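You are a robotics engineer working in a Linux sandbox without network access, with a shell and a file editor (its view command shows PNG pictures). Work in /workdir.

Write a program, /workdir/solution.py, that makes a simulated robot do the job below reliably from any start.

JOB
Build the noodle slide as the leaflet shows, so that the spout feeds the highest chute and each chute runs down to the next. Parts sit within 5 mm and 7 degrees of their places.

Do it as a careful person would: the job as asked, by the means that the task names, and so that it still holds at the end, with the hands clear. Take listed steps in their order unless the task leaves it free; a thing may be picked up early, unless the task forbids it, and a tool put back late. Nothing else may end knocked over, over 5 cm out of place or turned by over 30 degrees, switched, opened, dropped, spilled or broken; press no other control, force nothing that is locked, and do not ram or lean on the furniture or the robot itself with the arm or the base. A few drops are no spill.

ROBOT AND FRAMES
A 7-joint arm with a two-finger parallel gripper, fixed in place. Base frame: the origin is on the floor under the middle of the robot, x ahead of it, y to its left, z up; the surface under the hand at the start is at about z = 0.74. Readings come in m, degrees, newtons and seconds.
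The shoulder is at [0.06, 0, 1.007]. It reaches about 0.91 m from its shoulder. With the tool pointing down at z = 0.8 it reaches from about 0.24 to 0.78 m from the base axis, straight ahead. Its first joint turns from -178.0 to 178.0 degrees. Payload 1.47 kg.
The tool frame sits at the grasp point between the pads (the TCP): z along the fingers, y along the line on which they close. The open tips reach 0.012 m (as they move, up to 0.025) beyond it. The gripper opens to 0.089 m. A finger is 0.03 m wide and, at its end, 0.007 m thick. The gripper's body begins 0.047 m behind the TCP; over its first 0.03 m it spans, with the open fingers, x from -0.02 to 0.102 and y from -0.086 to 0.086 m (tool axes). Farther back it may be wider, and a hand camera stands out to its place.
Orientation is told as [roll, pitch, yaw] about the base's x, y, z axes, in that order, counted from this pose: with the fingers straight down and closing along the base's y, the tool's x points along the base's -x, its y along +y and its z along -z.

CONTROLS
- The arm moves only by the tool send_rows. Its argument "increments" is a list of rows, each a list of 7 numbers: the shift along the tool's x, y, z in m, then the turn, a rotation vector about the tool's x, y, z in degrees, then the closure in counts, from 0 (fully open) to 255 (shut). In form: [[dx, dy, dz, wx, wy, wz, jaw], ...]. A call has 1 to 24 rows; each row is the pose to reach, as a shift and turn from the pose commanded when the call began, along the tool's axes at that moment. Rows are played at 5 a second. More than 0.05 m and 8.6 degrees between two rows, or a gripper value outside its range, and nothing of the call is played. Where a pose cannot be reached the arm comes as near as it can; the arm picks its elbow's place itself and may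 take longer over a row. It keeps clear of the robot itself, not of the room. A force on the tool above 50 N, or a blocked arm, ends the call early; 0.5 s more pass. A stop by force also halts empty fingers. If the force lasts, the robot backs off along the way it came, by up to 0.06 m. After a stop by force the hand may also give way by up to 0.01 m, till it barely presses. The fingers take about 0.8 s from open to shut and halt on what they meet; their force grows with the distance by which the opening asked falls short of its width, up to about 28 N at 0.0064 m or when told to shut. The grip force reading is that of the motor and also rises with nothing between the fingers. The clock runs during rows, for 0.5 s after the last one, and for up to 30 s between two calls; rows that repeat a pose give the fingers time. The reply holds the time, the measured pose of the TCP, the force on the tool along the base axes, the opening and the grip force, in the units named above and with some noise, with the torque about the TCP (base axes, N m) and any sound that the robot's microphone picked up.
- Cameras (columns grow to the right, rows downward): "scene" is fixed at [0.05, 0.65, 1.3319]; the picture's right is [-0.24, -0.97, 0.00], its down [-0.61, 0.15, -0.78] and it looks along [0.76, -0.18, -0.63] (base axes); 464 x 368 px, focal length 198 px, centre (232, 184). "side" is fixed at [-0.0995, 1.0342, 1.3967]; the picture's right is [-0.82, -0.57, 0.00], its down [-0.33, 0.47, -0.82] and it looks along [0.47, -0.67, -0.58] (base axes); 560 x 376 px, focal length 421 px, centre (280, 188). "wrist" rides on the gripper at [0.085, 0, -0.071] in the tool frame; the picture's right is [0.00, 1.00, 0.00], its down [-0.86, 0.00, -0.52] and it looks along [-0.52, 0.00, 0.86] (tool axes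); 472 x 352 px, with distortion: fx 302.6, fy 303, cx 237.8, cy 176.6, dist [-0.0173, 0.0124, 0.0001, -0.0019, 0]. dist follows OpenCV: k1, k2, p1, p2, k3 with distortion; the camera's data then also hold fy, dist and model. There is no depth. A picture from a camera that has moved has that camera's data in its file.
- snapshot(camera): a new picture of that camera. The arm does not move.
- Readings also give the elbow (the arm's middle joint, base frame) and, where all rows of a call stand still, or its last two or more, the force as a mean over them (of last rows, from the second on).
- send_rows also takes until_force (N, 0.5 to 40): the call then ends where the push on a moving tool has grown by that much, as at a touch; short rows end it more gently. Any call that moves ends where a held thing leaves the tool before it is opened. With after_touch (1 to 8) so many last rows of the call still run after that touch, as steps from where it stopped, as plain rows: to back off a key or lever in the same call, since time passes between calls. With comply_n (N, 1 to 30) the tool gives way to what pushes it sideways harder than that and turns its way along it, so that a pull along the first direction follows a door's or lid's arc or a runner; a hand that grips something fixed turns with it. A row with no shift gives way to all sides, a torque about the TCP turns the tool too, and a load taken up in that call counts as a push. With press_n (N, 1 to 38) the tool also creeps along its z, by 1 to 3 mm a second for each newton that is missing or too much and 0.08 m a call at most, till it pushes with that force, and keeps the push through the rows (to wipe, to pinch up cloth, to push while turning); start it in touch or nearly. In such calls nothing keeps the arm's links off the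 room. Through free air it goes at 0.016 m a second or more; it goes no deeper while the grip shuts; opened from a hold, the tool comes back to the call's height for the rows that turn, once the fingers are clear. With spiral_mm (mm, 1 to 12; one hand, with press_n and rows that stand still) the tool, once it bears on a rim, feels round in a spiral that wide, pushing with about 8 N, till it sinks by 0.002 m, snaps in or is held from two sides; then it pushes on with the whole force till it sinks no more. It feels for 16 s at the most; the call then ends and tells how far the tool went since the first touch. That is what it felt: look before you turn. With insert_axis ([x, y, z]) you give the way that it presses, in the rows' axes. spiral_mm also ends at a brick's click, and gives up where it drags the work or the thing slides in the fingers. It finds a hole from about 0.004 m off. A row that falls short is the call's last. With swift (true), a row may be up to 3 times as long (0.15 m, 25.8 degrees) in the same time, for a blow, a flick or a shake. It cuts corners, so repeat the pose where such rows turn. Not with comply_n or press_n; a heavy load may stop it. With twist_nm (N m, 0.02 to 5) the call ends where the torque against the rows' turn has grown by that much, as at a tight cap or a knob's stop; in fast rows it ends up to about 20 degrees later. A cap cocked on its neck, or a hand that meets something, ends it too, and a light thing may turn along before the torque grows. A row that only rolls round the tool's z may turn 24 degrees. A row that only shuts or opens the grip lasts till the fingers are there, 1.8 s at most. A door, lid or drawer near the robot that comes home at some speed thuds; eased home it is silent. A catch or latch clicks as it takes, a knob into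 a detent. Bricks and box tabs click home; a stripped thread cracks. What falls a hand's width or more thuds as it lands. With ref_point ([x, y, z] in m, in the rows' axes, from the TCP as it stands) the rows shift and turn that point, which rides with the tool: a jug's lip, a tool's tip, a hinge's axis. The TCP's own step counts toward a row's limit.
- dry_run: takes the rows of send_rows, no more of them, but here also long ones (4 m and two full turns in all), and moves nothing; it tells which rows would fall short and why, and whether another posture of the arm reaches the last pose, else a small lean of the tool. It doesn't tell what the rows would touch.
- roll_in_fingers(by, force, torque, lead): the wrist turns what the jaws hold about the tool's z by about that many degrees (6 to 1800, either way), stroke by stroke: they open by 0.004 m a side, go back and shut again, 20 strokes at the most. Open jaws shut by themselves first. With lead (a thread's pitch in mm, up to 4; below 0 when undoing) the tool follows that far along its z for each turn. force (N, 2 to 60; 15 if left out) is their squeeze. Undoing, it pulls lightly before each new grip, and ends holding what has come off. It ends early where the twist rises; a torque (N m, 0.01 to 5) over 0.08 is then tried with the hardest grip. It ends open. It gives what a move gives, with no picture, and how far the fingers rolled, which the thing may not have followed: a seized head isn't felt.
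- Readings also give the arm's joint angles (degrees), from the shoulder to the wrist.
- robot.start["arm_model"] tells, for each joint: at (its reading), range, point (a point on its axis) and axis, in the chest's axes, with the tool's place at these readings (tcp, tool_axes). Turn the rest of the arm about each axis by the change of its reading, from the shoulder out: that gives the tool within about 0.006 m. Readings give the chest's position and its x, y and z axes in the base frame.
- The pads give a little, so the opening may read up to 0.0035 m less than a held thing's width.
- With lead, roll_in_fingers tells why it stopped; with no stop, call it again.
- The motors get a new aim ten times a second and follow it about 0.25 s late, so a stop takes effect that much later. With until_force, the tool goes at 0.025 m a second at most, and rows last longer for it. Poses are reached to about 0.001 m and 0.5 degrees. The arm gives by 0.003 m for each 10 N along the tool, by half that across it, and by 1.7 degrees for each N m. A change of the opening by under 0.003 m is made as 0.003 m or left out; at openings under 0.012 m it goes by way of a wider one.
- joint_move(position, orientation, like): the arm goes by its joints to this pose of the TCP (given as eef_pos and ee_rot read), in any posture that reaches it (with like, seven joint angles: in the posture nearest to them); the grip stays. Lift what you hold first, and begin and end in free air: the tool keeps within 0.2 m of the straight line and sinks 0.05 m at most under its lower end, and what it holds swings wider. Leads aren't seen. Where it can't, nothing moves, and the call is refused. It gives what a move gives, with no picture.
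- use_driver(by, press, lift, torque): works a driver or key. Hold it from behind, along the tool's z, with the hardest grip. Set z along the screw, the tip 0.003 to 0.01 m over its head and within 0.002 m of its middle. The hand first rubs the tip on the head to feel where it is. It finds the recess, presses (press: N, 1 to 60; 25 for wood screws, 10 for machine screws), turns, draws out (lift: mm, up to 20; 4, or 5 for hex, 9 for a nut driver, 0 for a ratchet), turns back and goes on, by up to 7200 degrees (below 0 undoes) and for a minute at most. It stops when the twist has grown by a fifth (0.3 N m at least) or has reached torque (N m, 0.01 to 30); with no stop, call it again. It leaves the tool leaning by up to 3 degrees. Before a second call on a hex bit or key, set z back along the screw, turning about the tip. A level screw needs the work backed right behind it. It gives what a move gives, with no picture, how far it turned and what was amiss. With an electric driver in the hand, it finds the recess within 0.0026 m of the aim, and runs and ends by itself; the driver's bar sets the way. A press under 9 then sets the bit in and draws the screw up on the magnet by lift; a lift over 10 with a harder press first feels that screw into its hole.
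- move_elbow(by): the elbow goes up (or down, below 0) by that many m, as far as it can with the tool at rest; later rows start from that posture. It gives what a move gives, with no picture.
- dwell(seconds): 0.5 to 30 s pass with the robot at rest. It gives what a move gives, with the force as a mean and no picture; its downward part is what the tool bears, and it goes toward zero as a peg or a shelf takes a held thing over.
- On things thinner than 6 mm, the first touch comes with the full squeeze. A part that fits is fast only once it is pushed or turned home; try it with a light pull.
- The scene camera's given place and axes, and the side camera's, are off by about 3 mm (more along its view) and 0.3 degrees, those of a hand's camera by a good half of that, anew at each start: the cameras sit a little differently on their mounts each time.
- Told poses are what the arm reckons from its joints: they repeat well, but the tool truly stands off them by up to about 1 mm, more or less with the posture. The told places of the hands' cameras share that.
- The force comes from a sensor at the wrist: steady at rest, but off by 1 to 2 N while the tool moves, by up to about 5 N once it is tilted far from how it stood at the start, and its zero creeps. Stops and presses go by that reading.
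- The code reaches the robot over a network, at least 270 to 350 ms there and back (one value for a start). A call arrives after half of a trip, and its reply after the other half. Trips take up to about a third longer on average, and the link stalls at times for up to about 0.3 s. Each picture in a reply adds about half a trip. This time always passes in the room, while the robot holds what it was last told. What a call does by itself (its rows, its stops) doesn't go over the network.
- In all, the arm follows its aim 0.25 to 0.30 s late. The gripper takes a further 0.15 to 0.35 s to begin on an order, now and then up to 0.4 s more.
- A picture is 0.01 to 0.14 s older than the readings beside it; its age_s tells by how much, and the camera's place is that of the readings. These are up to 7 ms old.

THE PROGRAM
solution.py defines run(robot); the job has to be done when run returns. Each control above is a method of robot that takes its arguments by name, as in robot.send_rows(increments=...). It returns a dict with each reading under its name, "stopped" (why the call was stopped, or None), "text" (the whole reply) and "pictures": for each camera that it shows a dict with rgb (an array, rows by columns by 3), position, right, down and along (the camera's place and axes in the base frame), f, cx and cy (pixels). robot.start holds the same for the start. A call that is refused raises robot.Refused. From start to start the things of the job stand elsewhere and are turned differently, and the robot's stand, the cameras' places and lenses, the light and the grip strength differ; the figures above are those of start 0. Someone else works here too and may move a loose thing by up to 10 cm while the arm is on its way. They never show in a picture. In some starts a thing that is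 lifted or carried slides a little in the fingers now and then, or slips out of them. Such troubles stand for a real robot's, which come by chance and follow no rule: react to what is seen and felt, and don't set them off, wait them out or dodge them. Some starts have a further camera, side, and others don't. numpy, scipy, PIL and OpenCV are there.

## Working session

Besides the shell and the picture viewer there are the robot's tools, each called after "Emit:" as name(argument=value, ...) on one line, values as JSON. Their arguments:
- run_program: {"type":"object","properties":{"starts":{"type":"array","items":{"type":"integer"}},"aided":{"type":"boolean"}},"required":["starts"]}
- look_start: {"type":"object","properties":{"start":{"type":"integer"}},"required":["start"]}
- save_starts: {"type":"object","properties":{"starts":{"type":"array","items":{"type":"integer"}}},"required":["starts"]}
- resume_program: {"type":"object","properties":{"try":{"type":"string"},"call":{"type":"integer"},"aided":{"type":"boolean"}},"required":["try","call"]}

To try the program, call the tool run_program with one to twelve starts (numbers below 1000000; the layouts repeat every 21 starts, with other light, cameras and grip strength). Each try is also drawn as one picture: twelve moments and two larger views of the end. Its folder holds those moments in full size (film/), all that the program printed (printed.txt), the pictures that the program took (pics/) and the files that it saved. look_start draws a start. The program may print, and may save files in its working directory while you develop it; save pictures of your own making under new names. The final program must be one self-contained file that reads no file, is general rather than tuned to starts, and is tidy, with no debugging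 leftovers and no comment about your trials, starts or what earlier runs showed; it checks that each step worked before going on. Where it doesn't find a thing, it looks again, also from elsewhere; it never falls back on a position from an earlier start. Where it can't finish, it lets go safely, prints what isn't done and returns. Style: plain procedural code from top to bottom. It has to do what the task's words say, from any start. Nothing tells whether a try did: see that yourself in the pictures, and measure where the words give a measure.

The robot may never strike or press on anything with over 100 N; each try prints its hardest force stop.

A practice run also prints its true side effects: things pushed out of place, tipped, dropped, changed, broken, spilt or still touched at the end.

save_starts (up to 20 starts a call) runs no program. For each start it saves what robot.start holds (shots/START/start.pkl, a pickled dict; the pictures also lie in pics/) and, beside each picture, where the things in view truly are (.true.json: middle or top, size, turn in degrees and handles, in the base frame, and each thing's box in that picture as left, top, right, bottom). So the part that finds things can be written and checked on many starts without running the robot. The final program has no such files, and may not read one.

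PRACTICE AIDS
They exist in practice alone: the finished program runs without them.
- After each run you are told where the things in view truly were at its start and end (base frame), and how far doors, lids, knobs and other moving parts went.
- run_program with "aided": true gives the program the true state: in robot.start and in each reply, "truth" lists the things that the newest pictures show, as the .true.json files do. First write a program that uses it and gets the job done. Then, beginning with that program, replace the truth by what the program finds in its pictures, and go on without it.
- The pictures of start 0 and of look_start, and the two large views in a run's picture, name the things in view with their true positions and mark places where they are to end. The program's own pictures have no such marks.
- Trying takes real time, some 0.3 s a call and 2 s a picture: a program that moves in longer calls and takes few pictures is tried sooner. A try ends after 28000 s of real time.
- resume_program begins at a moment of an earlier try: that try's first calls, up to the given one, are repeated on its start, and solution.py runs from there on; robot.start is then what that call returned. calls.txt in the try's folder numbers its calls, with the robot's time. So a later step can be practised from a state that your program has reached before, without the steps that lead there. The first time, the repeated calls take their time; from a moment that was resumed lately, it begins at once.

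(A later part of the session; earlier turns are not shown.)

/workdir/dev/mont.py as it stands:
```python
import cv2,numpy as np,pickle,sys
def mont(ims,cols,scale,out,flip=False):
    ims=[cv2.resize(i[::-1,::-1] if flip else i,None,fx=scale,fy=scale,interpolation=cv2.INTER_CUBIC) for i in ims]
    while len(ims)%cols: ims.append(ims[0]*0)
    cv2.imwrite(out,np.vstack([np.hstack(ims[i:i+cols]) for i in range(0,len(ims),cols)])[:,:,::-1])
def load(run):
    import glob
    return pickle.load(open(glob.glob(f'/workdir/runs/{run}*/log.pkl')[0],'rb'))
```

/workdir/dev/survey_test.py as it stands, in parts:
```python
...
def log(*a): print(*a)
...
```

Emit:
run_program(starts=[0,1,2,3,4,5,6,7,8,9], aided=true)

```text
start 0: the program ran to its end; ended at 62 s after 37 calls; force stops 0; side effects: none; picture: runs/012_start0/film.png
truly, at the start (base frame, m): short post middle [0.636, 0.111, 0.772], turned -49.0 degrees; bamboo chute middle [0.325, 0.698, 0.766], turned -62.0 degrees; medium post middle [0.337, 0.078, 0.794], turned 129.0 degrees; bamboo chute middle [0.482, 0.619, 0.766], turned -7.0 degrees; tall post middle [0.513, 0.139, 0.815], turned 102.0 degrees; bamboo chute middle [0.55, 0.718, 0.766], turned -21.0 degrees; noodle strainer middle [0.332, 0.206, 0.764], turned -155.0 degrees; water pump middle [0.51, 0.217, 0.767], turned -139.0 degrees; riser pipe middle [0.438, 0.118, 0.823], turned 2.0 degrees; spout head middle [0.332, 0.4, 0.756], turned -176.0 degrees; plate hoop middle [0.434, -0.015, 0.776], turned -180.0 degrees; plate hoop middle [0.486, -0.015, 0.776], turned -180.0 degrees; plate hoop middle [0.382, -0.015, 0.776], turned -180.0 degrees; plate hoop middle [0.538, -0.015, 0.776], turned -180.0 degrees; plate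 hoop middle [0.33, -0.015, 0.776], turned -180.0 degrees; plate hoop middle [0.59, -0.015, 0.776], turned -180.0 degrees
truly, at the end (base frame, m): short post middle [0.636, 0.111, 0.772], turned -49.0 degrees; bamboo chute middle [0.325, 0.698, 0.766], turned -62.0 degrees; medium post middle [0.337, 0.078, 0.794], turned 129.0 degrees; bamboo chute middle [0.482, 0.619, 0.766], turned -7.0 degrees; tall post middle [0.513, 0.139, 0.815], turned 102.0 degrees; bamboo chute middle [0.55, 0.718, 0.766], turned -21.0 degrees; noodle strainer middle [0.332, 0.206, 0.764], turned -155.0 degrees; water pump middle [0.51, 0.217, 0.767], turned -139.0 degrees; riser pipe middle [0.438, 0.118, 0.823], turned 2.0 degrees; spout head middle [0.332, 0.4, 0.756], turned -176.0 degrees; slide basin middle [0.495, 0.425, 0.755], turned -90.0 degrees; leaflet middle [0.786, 0.324, 0.873], turned -88.0 degrees
0.81 [0.4965 0.4262] -90.1
refused it found no way there; nothing moved
refused it found no way there; nothing moved
refused it found no way there; nothing moved
no travel 0.3 -0.1 1.170415007328692

start 1: the program ran to its end; ended at 64 s after 37 calls; force stops 0; side effects: none; picture: runs/012_start1/film.png
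truly, at the start (base frame, m): short post middle [0.637, 0.361, 0.772], turned -99.0 degrees; bamboo chute middle [0.383, 0.617, 0.766], turned -92.0 degrees; medium post middle [0.34, 0.242, 0.794], turned 119.0 degrees; bamboo chute middle [0.314, 0.595, 0.766], turned -86.0 degrees; tall post middle [0.325, 0.1, 0.815], turned -66.0 degrees; bamboo chute middle [0.529, 0.615, 0.766], turned 169.0 degrees; noodle strainer middle [0.335, 0.342, 0.764], turned 119.0 degrees; water pump middle [0.544, 0.056, 0.767], turned -69.0 degrees; riser pipe middle [0.605, 0.166, 0.823], turned -83.0 degrees; spout head middle [0.332, 0.177, 0.756], turned 4.0 degrees; slide basin middle [0.495, 0.375, 0.755], turned -90.0 degrees
truly, at the end (base frame, m): short post middle [0.637, 0.361, 0.772], turned -99.0 degrees; bamboo chute middle [0.383, 0.617, 0.766], turned -92.0 degrees; medium post middle [0.34, 0.242, 0.794], turned 119.0 degrees; bamboo chute middle [0.314, 0.595, 0.766], turned -86.0 degrees; tall post middle [0.325, 0.1, 0.815], turned -66.0 degrees; bamboo chute middle [0.529, 0.615, 0.766], turned 169.0 degrees; noodle strainer middle [0.335, 0.342, 0.764], turned 119.0 degrees; water pump middle [0.544, 0.056, 0.767], turned -69.0 degrees; riser pipe middle [0.605, 0.166, 0.823], turned -83.0 degrees; spout head middle [0.332, 0.177, 0.756], turned 4.0 degrees; slide basin middle [0.495, 0.375, 0.755], turned -90.0 degrees; leaflet middle [0.785, 0.359, 0.873], turned -92.0 degrees
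0.79 [0.4981 0.3768] -89.8
refused it found no way there; nothing moved
refused it found no way there; nothing moved
refused it found no way there; nothing moved
no travel 0.3 -0.1 1.1539493621932781

start 2: the program ran to its end; ended at 64 s after 37 calls; force stops 0; side effects: none; picture: runs/012_start2/film.png
truly, at the start (base frame, m): short post middle [0.284, -0.098, 0.772], turned -41.0 degrees; bamboo chute middle [0.606, 0.172, 0.766], turned 13.0 degrees; medium post middle [0.486, -0.272, 0.794], turned 118.0 degrees; bamboo chute middle [0.764, 0.147, 0.766], turned -114.0 degrees; tall post middle [0.519, -0.377, 0.815], turned 94.0 degrees; bamboo chute middle [0.877, 0.053, 0.766], turned 154.0 degrees; noodle strainer middle [0.515, 0.086, 0.764], turned -160.0 degrees; water pump middle [0.357, -0.125, 0.767], turned -5.0 degrees; riser pipe middle [0.407, -0.327, 0.823], turned -177.0 degrees; spout head middle [0.444, 0.021, 0.756], turned -51.0 degrees; plate hoop middle [0.298, -0.39, 0.776], turned 135.0 degrees; plate hoop middle [0.261, -0.353, 0.776], turned 135.0 degrees; plate hoop middle [0.334, -0.426, 0.776], turned 135.0 degrees; plate hoop middle [0.224, -0.316, 0.776], turned 135.0 degrees; plate hoop middle [0.371, -0.463, 0.776], turned 135.0 degrees; plate hoop middle [0.187, -0.279, 0.776], turned 135.0 degrees
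truly, at the end (base frame, m): short post middle [0.284, -0.098, 0.772], turned -41.0 degrees; bamboo chute middle [0.606, 0.172, 0.766], turned 13.0 degrees; medium post middle [0.486, -0.272, 0.794], turned 118.0 degrees; bamboo chute middle [0.764, 0.147, 0.766], turned -114.0 degrees; tall post middle [0.519, -0.377, 0.815], turned 94.0 degrees; bamboo chute middle [0.877, 0.053, 0.766], turned 154.0 degrees; noodle strainer middle [0.515, 0.086, 0.764], turned -160.0 degrees; water pump middle [0.357, -0.125, 0.767], turned -5.0 degrees; riser pipe middle [0.407, -0.327, 0.823], turned -177.0 degrees; spout head middle [0.444, 0.021, 0.756], turned -51.0 degrees; slide basin middle [0.615, -0.085, 0.755], turned -135.0 degrees; leaflet middle [0.802, -0.289, 0.873], turned -130.0 degrees; chopstick case middle [0.907, 0.284, 0.751], turned -135.0 degrees; lunch box lid middle [0.981, 0.21, 0.751], turned -135.0 degrees; long divider middle [0.861, 0.329, 0.759], turned -135.0 degrees
0.77 [ 0.6182 -0.0852] -134.9
refused it found no way there; nothing moved
refused it found no way there; nothing moved
refused it found no way there; nothing moved
no travel 0.3 -0.1 1.1915993350624603

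start 3: the program ran to its end; ended at 61 s after 35 calls; force stops 0; side effects: none; picture: runs/012_start3/film.png
truly, at the start (base frame, m): short post middle [0.412, 0.152, 0.772], turned -108.0 degrees; bamboo chute middle [0.348, 0.66, 0.766], turned -101.0 degrees; medium post middle [0.333, 0.243, 0.794], turned -138.0 degrees; bamboo chute middle [0.425, 0.671, 0.766], turned -90.0 degrees; tall post middle [0.49, 0.145, 0.815], turned 3.0 degrees; bamboo chute middle [0.583, 0.676, 0.766], turned 16.0 degrees; noodle strainer middle [0.252, 0.632, 0.764], turned -113.0 degrees; water pump middle [0.244, 0.158, 0.767], turned 152.0 degrees; riser pipe middle [0.252, 0.225, 0.823], turned -127.0 degrees; spout head middle [0.251, 0.438, 0.756], turned -57.0 degrees; plate hoop middle [0.384, -0.015, 0.776], turned -180.0 degrees; plate hoop middle [0.332, -0.015, 0.776], turned -180.0 degrees; plate hoop middle [0.436, -0.015, 0.776], turned -180.0 degrees; plate hoop middle [0.28, -0.015, 0.776], turned -180.0 degrees; plate hoop middle [0.488, -0.015, 0.776], turned -180.0 degrees; plate hoop middle [0.54, -0.015, 0.776], turned -180.0 degrees
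truly, at the end (base frame, m): short post middle [0.412, 0.152, 0.772], turned -108.0 degrees; bamboo chute middle [0.348, 0.66, 0.766], turned -101.0 degrees; medium post middle [0.333, 0.243, 0.794], turned -138.0 degrees; bamboo chute middle [0.425, 0.671, 0.766], turned -90.0 degrees; tall post middle [0.49, 0.145, 0.815], turned 3.0 degrees; bamboo chute middle [0.583, 0.676, 0.766], turned 16.0 degrees; noodle strainer middle [0.252, 0.632, 0.764], turned -113.0 degrees; water pump middle [0.244, 0.158, 0.767], turned 152.0 degrees; riser pipe middle [0.252, 0.225, 0.823], turned -127.0 degrees; spout head middle [0.251, 0.438, 0.756], turned -57.0 degrees; slide basin middle [0.445, 0.425, 0.755], turned -90.0 degrees; leaflet middle [0.719, 0.359, 0.873], turned -96.0 degrees
0.82 [0.4486 0.4258] -90.0
refused it found no way there; nothing moved
refused it found no way there; nothing moved
refused it found no way there; nothing moved
no travel 0.3 -0.1 1.1628302373571884

start 4: the program ran to its end; ended at 66 s after 37 calls; force stops 0; side effects: none; picture: runs/012_start4/film.png
truly, at the start (base frame, m): short post middle [0.692, 0.202, 0.772], turned -28.0 degrees; bamboo chute middle [0.315, 0.699, 0.766], turned -116.0 degrees; medium post middle [0.648, 0.134, 0.794], turned -153.0 degrees; bamboo chute middle [0.446, 0.692, 0.766], turned -84.0 degrees; tall post middle [0.416, 0.22, 0.815], turned -40.0 degrees; bamboo chute middle [0.555, 0.669, 0.766], turned 56.0 degrees; noodle strainer middle [0.302, 0.393, 0.764], turned 8.0 degrees; water pump middle [0.344, 0.171, 0.767], turned 174.0 degrees; riser pipe middle [0.569, 0.1, 0.823], turned 100.0 degrees; spout head middle [0.299, 0.274, 0.756], turned 11.0 degrees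; plate hoop middle [0.434, -0.015, 0.776], turned -180.0 degrees; plate hoop middle [0.486, -0.015, 0.776], turned -180.0 degrees; plate hoop middle [0.382, -0.015, 0.776], turned -180.0 degrees; plate hoop middle [0.538, -0.015, 0.776], turned -180.0 degrees; plate hoop middle [0.33, -0.015, 0.776], turned -180.0 degrees; plate hoop middle [0.59, -0.015, 0.776], turned -180.0 degrees
truly, at the end (base frame, m): short post middle [0.692, 0.202, 0.772], turned -28.0 degrees; bamboo chute middle [0.315, 0.699, 0.766], turned -116.0 degrees; medium post middle [0.648, 0.134, 0.794], turned -153.0 degrees; bamboo chute middle [0.446, 0.692, 0.766], turned -84.0 degrees; tall post middle [0.416, 0.22, 0.815], turned -40.0 degrees; bamboo chute middle [0.555, 0.669, 0.766], turned 56.0 degrees; noodle strainer middle [0.302, 0.393, 0.764], turned 8.0 degrees; water pump middle [0.344, 0.171, 0.767], turned 174.0 degrees; riser pipe middle [0.569, 0.1, 0.823], turned 100.0 degrees; spout head middle [0.299, 0.274, 0.756], turned 11.0 degrees; slide basin middle [0.495, 0.425, 0.755], turned -90.0 degrees; leaflet middle [0.782, 0.524, 0.873], turned -91.0 degrees
0.81 [0.4988 0.4272] -90.0
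refused it found no way there; nothing moved
refused it found no way there; nothing moved
refused it found no way there; nothing moved
no travel 0.3 -0.1 1.1744784633775573

start 5: the program ran to its end; ended at 66 s after 37 calls; force stops 0; side effects: none; picture: runs/012_start5/film.png
truly, at the start (base frame, m): short post middle [0.643, 0.02, 0.772], turned -109.0 degrees; bamboo chute middle [0.291, 0.388, 0.766], turned -64.0 degrees; medium post middle [0.457, 0.05, 0.794], turned -83.0 degrees; bamboo chute middle [0.468, 0.588, 0.766], turned -89.0 degrees; tall post middle [0.523, 0.092, 0.815], turned 153.0 degrees; bamboo chute middle [0.686, 0.552, 0.766], turned 178.0 degrees; noodle strainer middle [0.341, 0.124, 0.764], turned 47.0 degrees; water pump middle [0.335, 0.046, 0.767], turned -173.0 degrees; riser pipe middle [0.283, 0.264, 0.823], turned -80.0 degrees; spout head middle [0.333, 0.528, 0.756], turned -39.0 degrees; slide basin middle [0.495, 0.325, 0.755], turned -90.0 degrees; leaflet middle [0.734, 0.279, 0.873], turned -88.0 degrees
truly, at the end (base frame, m): short post middle [0.643, 0.02, 0.772], turned -109.0 degrees; bamboo chute middle [0.291, 0.388, 0.766], turned -64.0 degrees; medium post middle [0.457, 0.05, 0.794], turned -83.0 degrees; bamboo chute middle [0.468, 0.588, 0.766], turned -89.0 degrees; tall post middle [0.523, 0.092, 0.815], turned 153.0 degrees; bamboo chute middle [0.686, 0.552, 0.766], turned 178.0 degrees; noodle strainer middle [0.341, 0.124, 0.764], turned 47.0 degrees; water pump middle [0.335, 0.046, 0.767], turned -173.0 degrees; riser pipe middle [0.283, 0.264, 0.823], turned -80.0 degrees; spout head middle [0.333, 0.528, 0.756], turned -39.0 degrees; leaflet middle [0.734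, 0.279, 0.873], turned -88.0 degrees; slide basin middle [0.495, 0.325, 0.755], turned -90.0 degrees
0.72 [0.4966 0.3234] -90.0
refused it found no way there; nothing moved
refused it found no way there; nothing moved
refused it found no way there; nothing moved
no travel 0.3 -0.1 1.240060554901706

start 6: the program ran to its end; ended at 60 s after 33 calls; force stops 0; side effects: none; picture: runs/012_start6/film.png
truly, at the start (base frame, m): short post middle [0.64, 0.051, 0.772], turned -168.0 degrees; bamboo chute middle [0.525, 0.641, 0.766], turned 110.0 degrees; medium post middle [0.655, 0.159, 0.794], turned -91.0 degrees; bamboo chute middle [0.415, 0.591, 0.766], turned 93.0 degrees; tall post middle [0.485, 0.193, 0.815], turned -33.0 degrees; bamboo chute middle [0.649, 0.628, 0.766], turned -84.0 degrees; noodle strainer middle [0.449, 0.119, 0.764], turned 27.0 degrees; water pump middle [0.438, 0.419, 0.767], turned -31.0 degrees; riser pipe middle [0.713, 0.077, 0.823], turned -94.0 degrees; spout head middle [0.45, 0.042, 0.756], turned -168.0 degrees; slide basin middle [0.595, 0.375, 0.755], turned -90.0 degrees; plate hoop middle [0.43, -0.065, 0.776], turned -180.0 degrees
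truly, at the end (base frame, m): short post middle [0.64, 0.051, 0.772], turned -168.0 degrees; bamboo chute middle [0.525, 0.641, 0.766], turned 110.0 degrees; medium post middle [0.655, 0.159, 0.794], turned -91.0 degrees; bamboo chute middle [0.415, 0.591, 0.766], turned 93.0 degrees; tall post middle [0.485, 0.193, 0.815], turned -33.0 degrees; bamboo chute middle [0.649, 0.628, 0.766], turned -84.0 degrees; noodle strainer middle [0.449, 0.119, 0.764], turned 27.0 degrees; water pump middle [0.438, 0.419, 0.767], turned -31.0 degrees; riser pipe middle [0.713, 0.077, 0.823], turned -94.0 degrees; spout head middle [0.45, 0.042, 0.756], turned -168.0 degrees; slide basin middle [0.595, 0.375, 0.755], turned -90.0 degrees; leaflet middle [0.894, 0.369, 0.873], turned -83.0 degrees
0.8 [0.5976 0.3731] -90.0

start 7: the program ran to its end; ended at 62 s after 37 calls; force stops 0; side effects: none; picture: runs/012_start7/film.png
truly, at the start (base frame, m): short post middle [0.74, 0.076, 0.772], turned 57.0 degrees; bamboo chute middle [0.362, 0.619, 0.766], turned 107.0 degrees; medium post middle [0.628, 0.052, 0.794], turned -167.0 degrees; bamboo chute middle [0.525, 0.571, 0.766], turned -96.0 degrees; tall post middle [0.696, 0.162, 0.815], turned -60.0 degrees; bamboo chute middle [0.676, 0.569, 0.766], turned 102.0 degrees; noodle strainer middle [0.363, 0.484, 0.764], turned -35.0 degrees; water pump middle [0.431, 0.059, 0.767], turned 31.0 degrees; riser pipe middle [0.34, 0.06, 0.823], turned 33.0 degrees; spout head middle [0.379, 0.385, 0.756], turned 67.0 degrees; slide basin middle [0.545, 0.325, 0.755], turned -90.0 degrees
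truly, at the end (base frame, m): short post middle [0.74, 0.076, 0.772], turned 57.0 degrees; bamboo chute middle [0.362, 0.619, 0.766], turned 107.0 degrees; medium post middle [0.628, 0.052, 0.794], turned -167.0 degrees; bamboo chute middle [0.525, 0.571, 0.766], turned -96.0 degrees; tall post middle [0.696, 0.162, 0.815], turned -60.0 degrees; bamboo chute middle [0.676, 0.569, 0.766], turned 102.0 degrees; noodle strainer middle [0.363, 0.484, 0.764], turned -35.0 degrees; water pump middle [0.431, 0.059, 0.767], turned 31.0 degrees; riser pipe middle [0.34, 0.06, 0.823], turned 33.0 degrees; spout head middle [0.379, 0.385, 0.756], turned 67.0 degrees; slide basin middle [0.545, 0.325, 0.755], turned -90.0 degrees; leaflet middle [0.847, 0.411, 0.873], turned -87.0 degrees
0.78 [0.5486 0.3313] -90.0
refused it found no way there; nothing moved
refused it found no way there; nothing moved
refused it found no way there; nothing moved
no travel 0.3 -0.1 1.1593369835789769

start 8: the program ran to its end; ended at 64 s after 37 calls; force stops 0; side effects: none; picture: runs/012_start8/film.png
truly, at the start (base frame, m): short post middle [0.27, 0.395, 0.772], turned 90.0 degrees; bamboo chute middle [0.414, 0.53, 0.766], turned 161.0 degrees; medium post middle [0.31, 0.078, 0.794], turned -179.0 degrees; bamboo chute middle [0.286, 0.532, 0.766], turned 86.0 degrees; tall post middle [0.49, 0.038, 0.815], turned -123.0 degrees; bamboo chute middle [0.41, 0.651, 0.766], turned 7.0 degrees; noodle strainer middle [0.29, 0.152, 0.764], turned 3.0 degrees; water pump middle [0.249, 0.277, 0.767], turned 7.0 degrees; riser pipe middle [0.431, 0.101, 0.823], turned -75.0 degrees; spout head middle [0.208, 0.11, 0.756], turned -97.0 degrees; slide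 basin middle [0.445, 0.325, 0.755], turned -90.0 degrees
truly, at the end (base frame, m): short post middle [0.27, 0.395, 0.772], turned 90.0 degrees; bamboo chute middle [0.414, 0.53, 0.766], turned 161.0 degrees; medium post middle [0.31, 0.078, 0.794], turned -179.0 degrees; bamboo chute middle [0.286, 0.532, 0.766], turned 86.0 degrees; tall post middle [0.49, 0.038, 0.815], turned -123.0 degrees; bamboo chute middle [0.41, 0.651, 0.766], turned 7.0 degrees; noodle strainer middle [0.29, 0.152, 0.764], turned 3.0 degrees; water pump middle [0.249, 0.277, 0.767], turned 7.0 degrees; riser pipe middle [0.431, 0.101, 0.823], turned -75.0 degrees; spout head middle [0.208, 0.11, 0.756], turned -97.0 degrees; slide basin middle [0.445, 0.325, 0.755], turned -90.0 degrees; leaflet middle [0.738, 0.37, 0.873], turned -81.0 degrees
0.62 [0.4494 0.3286] -89.8
refused it found no way there; nothing moved
refused it found no way there; nothing moved
refused it found no way there; nothing moved
no travel 0.3 -0.1 1.3229392288197899

start 9: the program ran to its end; ended at 58 s after 33 calls; force stops 0; side effects: none; picture: runs/012_start9/film.png
truly, at the start (base frame, m): short post middle [0.728, 0.201, 0.772], turned 162.0 degrees; bamboo chute middle [0.392, 0.684, 0.766], turned 121.0 degrees; medium post middle [0.427, 0.117, 0.794], turned 43.0 degrees; bamboo chute middle [0.593, 0.632, 0.766], turned -84.0 degrees; tall post middle [0.555, 0.098, 0.815], turned -160.0 degrees; bamboo chute middle [0.526, 0.662, 0.766], turned 92.0 degrees; noodle strainer middle [0.418, 0.411, 0.764], turned -72.0 degrees; water pump middle [0.744, 0.107, 0.767], turned -34.0 degrees; riser pipe middle [0.572, 0.167, 0.823], turned -135.0 degrees; spout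 head middle [0.466, 0.187, 0.756], turned -36.0 degrees
truly, at the end (base frame, m): short post middle [0.728, 0.201, 0.772], turned 162.0 degrees; bamboo chute middle [0.392, 0.684, 0.766], turned 121.0 degrees; medium post middle [0.427, 0.117, 0.794], turned 43.0 degrees; bamboo chute middle [0.593, 0.632, 0.766], turned -84.0 degrees; tall post middle [0.555, 0.098, 0.815], turned -160.0 degrees; bamboo chute middle [0.526, 0.662, 0.766], turned 92.0 degrees; noodle strainer middle [0.418, 0.411, 0.764], turned -72.0 degrees; water pump middle [0.744, 0.107, 0.767], turned -34.0 degrees; riser pipe middle [0.572, 0.167, 0.823], turned -135.0 degrees; spout head middle [0.466, 0.187, 0.756], turned -36.0 degrees; slide basin middle [0.595, 0.375, 0.755], turned -90.0 degrees; leaflet middle [0.857, 0.458, 0.873], turned -90.0 degrees
0.8 [0.5939 0.373 ] -89.8
```

```bash
cd /workdir; ls runs/012_start0 runs/012_start0/pics | head -40; cat runs/012_start0/calls.txt | cut -c1-260 | sed -n 18,32p
```

```text
runs/012_start0:
calls.txt
film
film.png
log.pkl
pics
printed.txt
solution.py

runs/012_start0/pics:
000_scene.json
000_scene.png
000_side.json
000_side.png
000_wrist.json
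000_wrist.png
004_wrist.json
004_wrist.png
006_wrist.json
006_wrist.png
008_wrist.json
008_wrist.png
011_wrist.json
011_wrist.png
014_wrist.json
014_wrist.png
016_wrist.json
016_wrist.png
019_wrist.json
019_wrist.png
024_wrist.json
024_wrist.png
027_wrist.json
027_wrist.png
029_wrist.json
029_wrist.png
036_wrist.json
036_wrist.png
038_wrist.json
038_wrist.png
18 32.0 s joint_move
19 32.3 s snapshot
20 37.0 s joint_move
21 37.3 s snapshot
22 39.9 s joint_move
23 40.2 s snapshot
24 42.1 s joint_move
25 43.7 s joint_move
26 44.4 s snapshot
27 46.6 s joint_move
28 47.0 s snapshot
29 50.6 s joint_move
30 50.9 s snapshot
31 57.0 s joint_move
32 57.3 s snapshot
```

```bash
cd /workdir; cat > dev/t1.py <<'E'
import sys; sys.path.insert(0,'dev')
from mont import *
np.set_printoptions(suppress=True,precision=3,linewidth=200)
for s in (0,5,8,6):
    L=load(f'012_start{s}/')if 0 else pickle.load(open(f'runs/012_start{s}/log.pkl','rb'))
    print(s)
    for n,r in L[1:]:
        if n[0]=='b' or n=='c0': print(n,r['reading']['joint angles'],r['reading']['eef_pos'],r['reading']['ee_rot'])
E
python dev/t1.py; python -c "
import pickle;s=pickle.load(open('/workdir/shots/0/start.pkl','rb'));print(s['arm_model']['range'])"
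```

```text
0
b-0.3,0.12 [56.6, 31.1, -1.8, 68.8, -11.4, 34.8, 17.0] [0.5154, 0.6287, 1.1309] [0.0, 46.3, -134.8]
b-0.3,-0.12 [73.9, 28.8, -1.5, 62.3, -18.0, 57.3, 32.9] [0.325, 0.6767, 1.148] [0.0, 36.2, -134.7]
b-0.25,0 [31.5, 9.2, 5.0, 102.0, 62.1, 48.6, -89.2] [0.4954, 0.4682, 1.0997] [-0.1, 56.2, -89.8]
b0,-0.1 [54.3, 11.7, -2.0, 87.4, -13.2, 71.4, 55.5] [0.4506, 0.4285, 1.0808] [0.1, 16.3, -179.9]
b0,0.05 [52.1, 4.2, 6.5, 90.7, -3.9, 82.9, -121.0] [0.3389, 0.4241, 1.1003] [0.2, -4.0, 0.0]
b0.25,0 [32.6, 10.8, 1.6, 77.8, 5.0, 87.8, -56.1] [0.4944, 0.3187, 1.1304] [0.0, 6.4, -89.9]
b0.3,-0.1 [32.5, 13.8, 1.9, 66.9, 4.8, 95.6, -55.3] [0.4931, 0.3196, 1.1698] [0.0, 6.4, -89.8]
b0.3,0.12 [22.5, -3.3, -9.7, 110.8, 0.8, 46.2, -2.7] [0.6094, 0.1254, 1.0856] [-0.1, 26.3, -165.1]
c0 [49.5, 13.1, 2.6, 95.7, 0.4, 72.1, -128.3] [0.3906, 0.4254, 0.9952] [-0.1, 1.3, 0.1]
5
b-0.3,0.12 [48.7, 12.1, 0.4, 96.5, -6.6, 25.4, 8.8] [0.5169, 0.5205, 1.1305] [-0.3, 46.3, -135.1]
b-0.3,-0.12 [52.9, 31.8, 5.7, 61.6, 17.4, 69.5, -51.5] [0.3798, 0.6153, 1.0863] [-0.1, 26.3, -74.9]
b-0.25,0 [25.1, -0.3, -0.9, 112.2, 62.9, 58.4, -96.6] [0.4983, 0.3634, 1.1] [0.0, 56.2, -90.0]
b0,-0.1 [40.6, -4.5, 3.7, 107.0, -12.2, 66.1, 48.0] [0.4496, 0.3233, 1.0817] [0.1, 16.4, -179.9]
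b0,0.05 [51.7, -11.4, -0.9, 107.8, -3.2, 81.4, -128.8] [0.3406, 0.3237, 1.0999] [-0.2, -3.7, 0.0]
b0.25,0 [34.6, 0.5, -11.5, 90.3, 6.1, 86.6, -66.9] [0.4969, 0.2141, 1.1305] [0.1, 6.5, -90.2]
b0.3,-0.1 [34.1, 2.7, -11.5, 81.1, 6.5, 93.6, -66.7] [0.4966, 0.2141, 1.1697] [0.1, 6.5, -90.1]
b0.3,0.12 [6.2, -5.6, -3.4, 113.3, -2.0, 46.2, 3.8] [0.6099, 0.0222, 1.0852] [-0.1, 26.1, 180.0]
c0 [29.0, 2.6, 17.2, 109.3, 0.3, 68.8, -119.1] [0.3953, 0.3512, 0.9953] [0.1, 1.1, -14.9]
8
b-0.3,0.12 [53.4, 7.7, -0.3, 101.4, -13.2, 25.9, 17.9] [0.4686, 0.5294, 1.132] [-0.3, 45.9, -135.4]
b-0.3,-0.12 [55.4, 32.7, 6.4, 59.0, 19.3, 75.6, -62.3] [0.3304, 0.6229, 1.0867] [0.0, 25.9, -60.0]
b-0.25,0 [31.8, -8.4, -2.9, 121.0, 63.4, 54.0, -95.0] [0.4475, 0.372, 1.1018] [0.0, 56.3, -90.0]
b0,-0.1 [45.9, -9.1, 3.0, 111.5, -12.7, 67.5, 52.5] [0.4052, 0.3303, 1.0822] [0.2, 16.1, -179.7]
b0,0.05 [56.4, -16.8, 0.4, 112.9, -3.3, 81.7, -122.7] [0.2897, 0.3272, 1.1004] [0.0, -4.0, -0.1]
b0.25,0 [31.1, -7.2, -4.0, 98.6, 5.1, 85.7, -63.0] [0.4496, 0.2226, 1.1313] [-0.1, 6.3, -90.2]
b0.3,-0.1 [30.8, -4.8, -4.1, 89.2, 5.2, 92.8, -62.9] [0.4512, 0.2213, 1.1725] [0.0, 6.2, -90.0]
b0.3,0.12 [4.3, -13.9, -0.4, 121.3, -2.3, 46.7, 5.2] [0.566, 0.0298, 1.0871] [-0.2, 26.0, 179.9]
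c0 [43.4, -3.5, 7.3, 116.0, 1.5, 67.9, -115.1] [0.3445, 0.3548, 0.9957] [0.0, 1.0, -14.8]
6
b-0.3,0.12 [45.2, 37.8, 1.0, 58.0, -2.0, 38.1, 1.9] [0.6189, 0.5726, 1.1328] [0.0, 46.1, -135.1]
b-0.3,-0.12 [63.0, 25.8, -1.4, 67.1, -11.7, 52.7, 21.2] [0.4274, 0.6236, 1.1508] [-0.1, 36.2, -135.0]
b-0.25,0 [15.5, 21.7, 11.8, 85.1, 55.5, 58.0, -89.0] [0.5969, 0.4158, 1.1016] [0.0, 56.2, -90.2]
b0,-0.1 [41.5, 18.6, -0.8, 78.3, -11.0, 71.2, 43.6] [0.5537, 0.3739, 1.083] [0.1, 16.2, 179.7]
b0,0.05 [41.7, 8.5, 4.6, 85.4, -3.4, 83.3, -133.5] [0.4375, 0.3727, 1.1003] [0.2, -3.9, 0.0]
b0.25,0 [23.7, 28.7, 0.6, 51.8, 5.4, 96.8, -64.7] [0.5971, 0.2667, 1.1307] [0.2, 6.3, -90.3]
b0.3,-0.1 [-10.5, -61.1, -5.9, 151.2, 30.7, 58.2, -54.0] [0.3754, 0.0028, 1.1314] [-0.1, 46.3, -149.9]
b0.3,0.12 [6.6, 15.7, 0.8, 86.9, -4.3, 51.5, 9.3] [0.7132, 0.074, 1.0867] [-0.1, 26.1, 180.0]
c0 [38.9, 23.6, 4.4, 81.1, -0.6, 75.7, -121.7] [0.4937, 0.4011, 0.9955] [0.3, 1.2, -15.2]
[[-175.0, 175.0], [-116.0, 118.0], [-175.0, 175.0], [-3.0, 181.0], [-175.0, 175.0], [-95.0, 178.0], [-175.0, 175.0]]
```

Emit:
run_program(starts=[10,11,12,13,14,16,18,19,20], aided=true)

```text
start 10: the program ran to its end; ended at 64 s after 37 calls; force stops 0; side effects: none; picture: runs/013_start10/film.png
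truly, at the start (base frame, m): short post middle [0.61, 0.084, 0.772], turned -93.0 degrees; bamboo chute middle [0.39, 0.447, 0.766], turned -91.0 degrees; medium post middle [0.388, 0.203, 0.794], turned 53.0 degrees; bamboo chute middle [0.469, 0.565, 0.766], turned -88.0 degrees; tall post middle [0.677, 0.154, 0.815], turned 90.0 degrees; bamboo chute middle [0.596, 0.562, 0.766], turned -117.0 degrees; noodle strainer middle [0.317, 0.549, 0.764], turned -15.0 degrees; water pump middle [0.35, 0.083, 0.767], turned 31.0 degrees; riser pipe middle [0.512, 0.078, 0.823], turned 100.0 degrees; spout head middle [0.4, 0.0, 0.756], turned -46.0 degrees; plate hoop middle [0.484, -0.115, 0.776], turned -180.0 degrees; plate hoop middle [0.432, -0.115, 0.776], turned -180.0 degrees; plate hoop middle [0.536, -0.115, 0.776], turned -180.0 degrees; plate hoop middle [0.38, -0.115, 0.776], turned -180.0 degrees; plate hoop middle [0.588, -0.115, 0.776], turned -180.0 degrees; plate hoop middle [0.64, -0.115, 0.776], turned -180.0 degrees
truly, at the end (base frame, m): short post middle [0.61, 0.084, 0.772], turned -93.0 degrees; bamboo chute middle [0.39, 0.447, 0.766], turned -91.0 degrees; medium post middle [0.388, 0.203, 0.794], turned 53.0 degrees; bamboo chute middle [0.469, 0.565, 0.766], turned -88.0 degrees; tall post middle [0.677, 0.154, 0.815], turned 90.0 degrees; bamboo chute middle [0.596, 0.562, 0.766], turned -117.0 degrees; noodle strainer middle [0.317, 0.549, 0.764], turned -15.0 degrees; water pump middle [0.35, 0.083, 0.767], turned 31.0 degrees; riser pipe middle [0.512, 0.078, 0.823], turned 100.0 degrees; spout head middle [0.4, 0.0, 0.756], turned -46.0 degrees; slide basin middle [0.545, 0.325, 0.755], turned -90.0 degrees; leaflet middle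 [0.852, 0.341, 0.873], turned -90.0 degrees
0.74 [0.5473 0.3257] -89.8
refused it found no way there; nothing moved
refused it found no way there; nothing moved
refused it found no way there; nothing moved
no travel 0.3 -0.1 1.1703975031589082

start 11: the program ran to its end; ended at 63 s after 37 calls; force stops 0; side effects: none; picture: runs/013_start11/film.png
truly, at the start (base frame, m): short post middle [0.276, 0.154, 0.772], turned 81.0 degrees; bamboo chute middle [0.36, 0.665, 0.766], turned 145.0 degrees; medium post middle [0.541, 0.179, 0.794], turned -168.0 degrees; bamboo chute middle [0.49, 0.633, 0.766], turned -83.0 degrees; tall post middle [0.537, 0.091, 0.815], turned -68.0 degrees; bamboo chute middle [0.57, 0.612, 0.766], turned -97.0 degrees; noodle strainer middle [0.295, 0.531, 0.764], turned 75.0 degrees; water pump middle [0.377, 0.122, 0.767], turned -146.0 degrees; riser pipe middle [0.607, 0.165, 0.823], turned 10.0 degrees; spout head middle [0.302, 0.218, 0.756], turned -180.0 degrees; plate hoop middle [0.33, -0.065, 0.776], turned -180.0 degrees; plate hoop middle [0.382, -0.065, 0.776], turned -180.0 degrees; plate hoop middle [0.434, -0.065, 0.776], turned -180.0 degrees; plate hoop middle [0.486, -0.065, 0.776], turned -180.0 degrees; plate hoop middle [0.538, -0.065, 0.776], turned -180.0 degrees; slide basin middle [0.495, 0.375, 0.755], turned -90.0 degrees
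truly, at the end (base frame, m): short post middle [0.276, 0.154, 0.772], turned 81.0 degrees; bamboo chute middle [0.36, 0.665, 0.766], turned 145.0 degrees; medium post middle [0.541, 0.179, 0.794], turned -168.0 degrees; bamboo chute middle [0.49, 0.633, 0.766], turned -83.0 degrees; tall post middle [0.537, 0.091, 0.815], turned -68.0 degrees; bamboo chute middle [0.57, 0.612, 0.766], turned -97.0 degrees; noodle strainer middle [0.295, 0.531, 0.764], turned 75.0 degrees; water pump middle [0.377, 0.122, 0.767], turned -146.0 degrees; riser pipe middle [0.607, 0.165, 0.823], turned 10.0 degrees; spout head middle [0.302, 0.218, 0.756], turned -180.0 degrees; slide basin middle [0.495, 0.375, 0.755], turned -90.0 degrees; leaflet middle [0.775, 0.347, 0.873], turned -86.0 degrees
0.78 [0.4964 0.3751] -90.1
refused it found no way there; nothing moved
refused it found no way there; nothing moved
refused it found no way there; nothing moved
no travel 0.3 -0.1 1.1460902886789723

start 12: the program ran to its end; ended at 60 s after 34 calls; force stops 0; side effects: none; picture: runs/013_start12/film.png
truly, at the start (base frame, m): short post middle [0.747, 0.057, 0.772], turned 143.0 degrees; bamboo chute middle [0.494, 0.26, 0.766], turned 62.0 degrees; medium post middle [0.527, -0.287, 0.794], turned -131.0 degrees; bamboo chute middle [0.633, 0.239, 0.766], turned -81.0 degrees; tall post middle [0.588, -0.316, 0.815], turned -130.0 degrees; bamboo chute middle [0.796, 0.25, 0.766], turned -17.0 degrees; noodle strainer middle [0.406, 0.039, 0.764], turned 75.0 degrees; water pump middle [0.416, -0.26, 0.767], turned -178.0 degrees; riser pipe middle [0.67, -0.341, 0.823], turned 120.0 degrees; spout head middle [0.415, -0.168, 0.756], turned -82.0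 degrees; slide basin middle [0.595, -0.025, 0.755], turned -90.0 degrees
truly, at the end (base frame, m): short post middle [0.747, 0.057, 0.772], turned 143.0 degrees; bamboo chute middle [0.494, 0.26, 0.766], turned 62.0 degrees; medium post middle [0.527, -0.287, 0.794], turned -131.0 degrees; bamboo chute middle [0.633, 0.239, 0.766], turned -81.0 degrees; tall post middle [0.588, -0.316, 0.815], turned -130.0 degrees; bamboo chute middle [0.796, 0.25, 0.766], turned -17.0 degrees; noodle strainer middle [0.406, 0.039, 0.764], turned 75.0 degrees; water pump middle [0.416, -0.26, 0.767], turned -178.0 degrees; riser pipe middle [0.67, -0.341, 0.823], turned 120.0 degrees; spout head middle [0.415, -0.168, 0.756], turned -82.0 degrees; slide basin middle [0.595, -0.025, 0.755], turned -90.0 degrees; leaflet middle [0.898, -0.057, 0.873], turned -89.0 degrees
0.79 [ 0.5972 -0.023 ] -90.0

start 13: the program ran to its end; ended at 59 s after 35 calls; force stops 0; side effects: none; picture: runs/013_start13/film.png
truly, at the start (base frame, m): short post middle [0.227, 0.17, 0.772], turned 30.0 degrees; bamboo chute middle [0.355, 0.682, 0.766], turned -88.0 degrees; medium post middle [0.371, 0.232, 0.794], turned -135.0 degrees; bamboo chute middle [0.269, 0.729, 0.766], turned 90.0 degrees; tall post middle [0.713, 0.215, 0.815], turned -2.0 degrees; bamboo chute middle [0.49, 0.677, 0.766], turned 59.0 degrees; noodle strainer middle [0.251, 0.531, 0.764], turned 6.0 degrees; water pump middle [0.3, 0.208, 0.767], turned 51.0 degrees; riser pipe middle [0.485, 0.116, 0.823], turned -43.0 degrees; spout head middle [0.26, 0.395, 0.756], turned 67.0 degrees; slide basin middle [0.445, 0.425, 0.755], turned -90.0 degrees
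truly, at the end (base frame, m): short post middle [0.227, 0.17, 0.772], turned 30.0 degrees; bamboo chute middle [0.355, 0.682, 0.766], turned -88.0 degrees; medium post middle [0.371, 0.232, 0.794], turned -135.0 degrees; bamboo chute middle [0.269, 0.729, 0.766], turned 90.0 degrees; tall post middle [0.713, 0.215, 0.815], turned -2.0 degrees; bamboo chute middle [0.49, 0.677, 0.766], turned 59.0 degrees; noodle strainer middle [0.251, 0.531, 0.764], turned 6.0 degrees; water pump middle [0.3, 0.208, 0.767], turned 51.0 degrees; riser pipe middle [0.485, 0.116, 0.823], turned -43.0 degrees; spout head middle [0.26, 0.395, 0.756], turned 67.0 degrees; slide basin middle [0.445, 0.425, 0.755], turned -90.0 degrees; leaflet middle [0.737, 0.497, 0.873], turned -95.0 degrees
0.86 [0.4436 0.4274] -90.1
refused it found no way there; nothing moved
refused it found no way there; nothing moved
refused it found no way there; nothing moved
no travel 0.3 -0.1 1.1617000669141422

start 14: the program ran to its end; ended at 61 s after 35 calls; force stops 0; side effects: none; picture: runs/013_start14/film.png
truly, at the start (base frame, m): short post middle [0.312, 0.23, 0.772], turned 158.0 degrees; bamboo chute middle [0.29, 0.645, 0.766], turned -179.0 degrees; medium post middle [0.499, 0.219, 0.794], turned 96.0 degrees; bamboo chute middle [0.427, 0.7, 0.766], turned 96.0 degrees; tall post middle [0.285, 0.419, 0.815], turned 164.0 degrees; bamboo chute middle [0.601, 0.688, 0.766], turned 33.0 degrees; noodle strainer middle [0.254, 0.552, 0.764], turned 11.0 degrees; water pump middle [0.592, 0.115, 0.767], turned -19.0 degrees; riser pipe middle [0.367, 0.182, 0.823], turned 176.0 degrees; spout head middle [0.226, 0.326, 0.756], turned 13.0 degrees; slide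 basin middle [0.445, 0.425, 0.755], turned -90.0 degrees
truly, at the end (base frame, m): short post middle [0.312, 0.23, 0.772], turned 158.0 degrees; bamboo chute middle [0.29, 0.645, 0.766], turned -179.0 degrees; medium post middle [0.499, 0.219, 0.794], turned 96.0 degrees; bamboo chute middle [0.427, 0.7, 0.766], turned 96.0 degrees; tall post middle [0.285, 0.419, 0.815], turned 164.0 degrees; bamboo chute middle [0.601, 0.688, 0.766], turned 33.0 degrees; noodle strainer middle [0.254, 0.552, 0.764], turned 11.0 degrees; water pump middle [0.592, 0.115, 0.767], turned -19.0 degrees; riser pipe middle [0.367, 0.182, 0.823], turned 176.0 degrees; spout head middle [0.226, 0.326, 0.756], turned 13.0 degrees; slide basin middle [0.445, 0.425, 0.755], turned -90.0 degrees; leaflet middle [0.752, 0.396, 0.873], turned -94.0 degrees
0.83 [0.4473 0.4272] -89.9
refused it found no way there; nothing moved
refused it found no way there; nothing moved
refused it found no way there; nothing moved
no travel 0.3 -0.1 1.1658601316868902

start 16: the program ran to its end; ended at 63 s after 37 calls; force stops 0; side effects: none; picture: runs/013_start16/film.png
truly, at the start (base frame, m): short post middle [0.491, 0.204, 0.772], turned -99.0 degrees; bamboo chute middle [0.382, 0.672, 0.766], turned 98.0 degrees; medium post middle [0.624, 0.219, 0.794], turned 179.0 degrees; bamboo chute middle [0.473, 0.703, 0.766], turned -91.0 degrees; tall post middle [0.617, 0.111, 0.815], turned -37.0 degrees; bamboo chute middle [0.609, 0.684, 0.766], turned 177.0 degrees; noodle strainer middle [0.322, 0.503, 0.764], turned 129.0 degrees; water pump middle [0.337, 0.23, 0.767], turned 68.0 degrees; riser pipe middle [0.299, 0.399, 0.823], turned -161.0 degrees;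 spout head middle [0.318, 0.131, 0.756], turned -179.0 degrees; slide basin middle [0.495, 0.425, 0.755], turned -90.0 degrees
truly, at the end (base frame, m): short post middle [0.491, 0.204, 0.772], turned -99.0 degrees; bamboo chute middle [0.382, 0.672, 0.766], turned 98.0 degrees; medium post middle [0.624, 0.219, 0.794], turned 179.0 degrees; bamboo chute middle [0.473, 0.703, 0.766], turned -91.0 degrees; tall post middle [0.617, 0.111, 0.815], turned -37.0 degrees; bamboo chute middle [0.609, 0.684, 0.766], turned 177.0 degrees; noodle strainer middle [0.322, 0.503, 0.764], turned 129.0 degrees; water pump middle [0.337, 0.23, 0.767], turned 68.0 degrees; riser pipe middle [0.299, 0.399, 0.823], turned -161.0 degrees; spout head middle [0.318, 0.131, 0.756], turned -179.0 degrees; slide basin middle [0.495, 0.425, 0.755], turned -90.0 degrees; leaflet middle [0.764, 0.378, 0.873], turned -89.0 degrees
0.81 [0.497  0.4272] -89.9
refused it found no way there; nothing moved
refused it found no way there; nothing moved
refused it found no way there; nothing moved
no travel 0.3 -0.1 1.1733651804261254

start 18: the program ran to its end; ended at 61 s after 35 calls; force stops 0; side effects: none; picture: runs/013_start18/film.png
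truly, at the start (base frame, m): short post middle [0.349, 0.458, 0.772], turned -36.0 degrees; bamboo chute middle [0.395, 0.688, 0.766], turned 88.0 degrees; medium post middle [0.568, 0.223, 0.794], turned -121.0 degrees; bamboo chute middle [0.461, 0.701, 0.766], turned -92.0 degrees; tall post middle [0.667, 0.105, 0.815], turned -169.0 degrees; bamboo chute middle [0.547, 0.702, 0.766], turned -76.0 degrees; noodle strainer middle [0.313, 0.642, 0.764], turned -25.0 degrees; water pump middle [0.387, 0.181, 0.767], turned 112.0 degrees; riser pipe middle [0.286, 0.337, 0.823], turned -174.0 degrees; spout head middle [0.404, 0.095, 0.756], turned 157.0 degrees; plate hoop middle [0.382, -0.015, 0.776], turned -180.0 degrees; plate hoop middle [0.33, -0.015, 0.776], turned -180.0 degrees; plate hoop middle [0.434, -0.015, 0.776], turned -180.0 degrees; plate hoop middle [0.486, -0.015, 0.776], turned -180.0 degrees; plate hoop middle [0.538, -0.015, 0.776], turned -180.0 degrees; plate hoop middle [0.59, -0.015, 0.776], turned -180.0 degrees
truly, at the end (base frame, m): short post middle [0.349, 0.458, 0.772], turned -36.0 degrees; bamboo chute middle [0.395, 0.688, 0.766], turned 88.0 degrees; medium post middle [0.568, 0.223, 0.794], turned -121.0 degrees; bamboo chute middle [0.461, 0.701, 0.766], turned -92.0 degrees; tall post middle [0.667, 0.105, 0.815], turned -169.0 degrees; bamboo chute middle [0.547, 0.702, 0.766], turned -76.0 degrees; noodle strainer middle [0.313, 0.642, 0.764], turned -25.0 degrees; water pump middle [0.387, 0.181, 0.767], turned 112.0 degrees; riser pipe middle [0.286, 0.337, 0.823], turned -174.0 degrees; spout head middle [0.404, 0.095, 0.756], turned 157.0 degrees; slide basin middle [0.495, 0.425, 0.755], turned -90.0 degrees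; leaflet middle [0.758, 0.421, 0.873], turned -99.0 degrees
0.83 [0.4973 0.426 ] -89.8
refused it found no way there; nothing moved
refused it found no way there; nothing moved
refused it found no way there; nothing moved
no travel 0.3 -0.1 1.1752142005315924

start 19: the program ran to its end; ended at 60 s after 33 calls; force stops 0; side effects: none; picture: runs/013_start19/film.png
truly, at the start (base frame, m): short post middle [0.42, 0.071, 0.772], turned 133.0 degrees; bamboo chute middle [0.431, 0.601, 0.766], turned 77.0 degrees; medium post middle [0.548, 0.113, 0.794], turned 20.0 degrees; bamboo chute middle [0.568, 0.646, 0.766], turned 96.0 degrees; tall post middle [0.642, 0.173, 0.815], turned -160.0 degrees; bamboo chute middle [0.671, 0.619, 0.766], turned 121.0 degrees; noodle strainer middle [0.424, 0.37, 0.764], turned 177.0 degrees; water pump middle [0.405, 0.175, 0.767], turned -92.0 degrees; riser pipe middle [0.559, 0.199, 0.823], turned 98.0 degrees; spout head middle [0.418, 0.272, 0.756], turned 120.0 degrees; plate hoop middle [0.43, -0.065, 0.776], turned -180.0 degrees; plate hoop middle [0.482, -0.065, 0.776], turned -180.0 degrees; plate hoop middle [0.534, -0.065, 0.776], turned -180.0 degrees; plate hoop middle [0.586, -0.065, 0.776], turned -180.0 degrees; plate hoop middle [0.638, -0.065, 0.776], turned -180.0 degrees; peg tip middle [0.425, -0.19, 0.751], turned 90.0 degrees
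truly, at the end (base frame, m): short post middle [0.42, 0.071, 0.772], turned 133.0 degrees; bamboo chute middle [0.431, 0.601, 0.766], turned 77.0 degrees; medium post middle [0.548, 0.113, 0.794], turned 20.0 degrees; bamboo chute middle [0.568, 0.646, 0.766], turned 96.0 degrees; tall post middle [0.642, 0.173, 0.815], turned -160.0 degrees; bamboo chute middle [0.671, 0.619, 0.766], turned 121.0 degrees; noodle strainer middle [0.424, 0.37, 0.764], turned 177.0 degrees; water pump middle [0.405, 0.175, 0.767], turned -92.0 degrees; riser pipe middle [0.559, 0.199, 0.823], turned 98.0 degrees; spout head middle [0.418, 0.272, 0.756], turned 120.0 degrees; slide basin middle [0.595, 0.375, 0.755], turned -90.0 degrees; leaflet middle [0.895, 0.449, 0.873], turned -92.0 degrees
0.76 [0.5963 0.3755] -89.8

start 20: the program ran to its end; ended at 63 s after 37 calls; force stops 0; side effects: none; picture: runs/013_start20/film.png
truly, at the start (base frame, m): short post middle [0.571, 0.02, 0.772], turned -83.0 degrees; bamboo chute middle [0.367, 0.634, 0.766], turned 87.0 degrees; medium post middle [0.561, 0.099, 0.794], turned 24.0 degrees; bamboo chute middle [0.46, 0.646, 0.766], turned -83.0 degrees; tall post middle [0.327, 0.108, 0.815], turned 180.0 degrees; bamboo chute middle [0.644, 0.648, 0.766], turned 176.0 degrees; noodle strainer middle [0.299, 0.474, 0.764], turned 23.0 degrees; water pump middle [0.479, 0.125, 0.767], turned -177.0 degrees; riser pipe middle [0.401, 0.17, 0.823], turned -80.0 degrees; spout head middle [0.319, 0.181, 0.756], turned 122.0 degrees; slide basin middle [0.495, 0.375, 0.755], turned -90.0 degrees
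truly, at the end (base frame, m): short post middle [0.571, 0.02, 0.772], turned -83.0 degrees; bamboo chute middle [0.367, 0.634, 0.766], turned 87.0 degrees; medium post middle [0.561, 0.099, 0.794], turned 24.0 degrees; bamboo chute middle [0.46, 0.646, 0.766], turned -83.0 degrees; tall post middle [0.327, 0.108, 0.815], turned 180.0 degrees; bamboo chute middle [0.644, 0.648, 0.766], turned 176.0 degrees; noodle strainer middle [0.299, 0.474, 0.764], turned 23.0 degrees; water pump middle [0.479, 0.125, 0.767], turned -177.0 degrees; riser pipe middle [0.401, 0.17, 0.823], turned -80.0 degrees; spout head middle [0.319, 0.181, 0.756], turned 122.0 degrees; slide basin middle [0.495, 0.375, 0.755], turned -90.0 degrees; leaflet middle [0.782, 0.362, 0.873], turned -83.0 degrees
0.67 [0.4993 0.3775] -89.9
refused it found no way there; nothing moved
refused it found no way there; nothing moved
refused it found no way there; nothing moved
no travel 0.3 -0.1 1.1553426206275774
```

```bash
cd /workdir; cat > dev/t2.py <<'E'
import sys; sys.path.insert(0,'dev')
from mont import *
import glob
s=sys.argv[1]
L=pickle.load(open(glob.glob(f'runs/01[123]_start{s}/log.pkl')[0],'rb'))
mont([r['pictures']['wrist']['rgb'] for n,r in L],4,0.9,'v/m.png')
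E
python dev/t2.py 0
```

```text
(no output)
```

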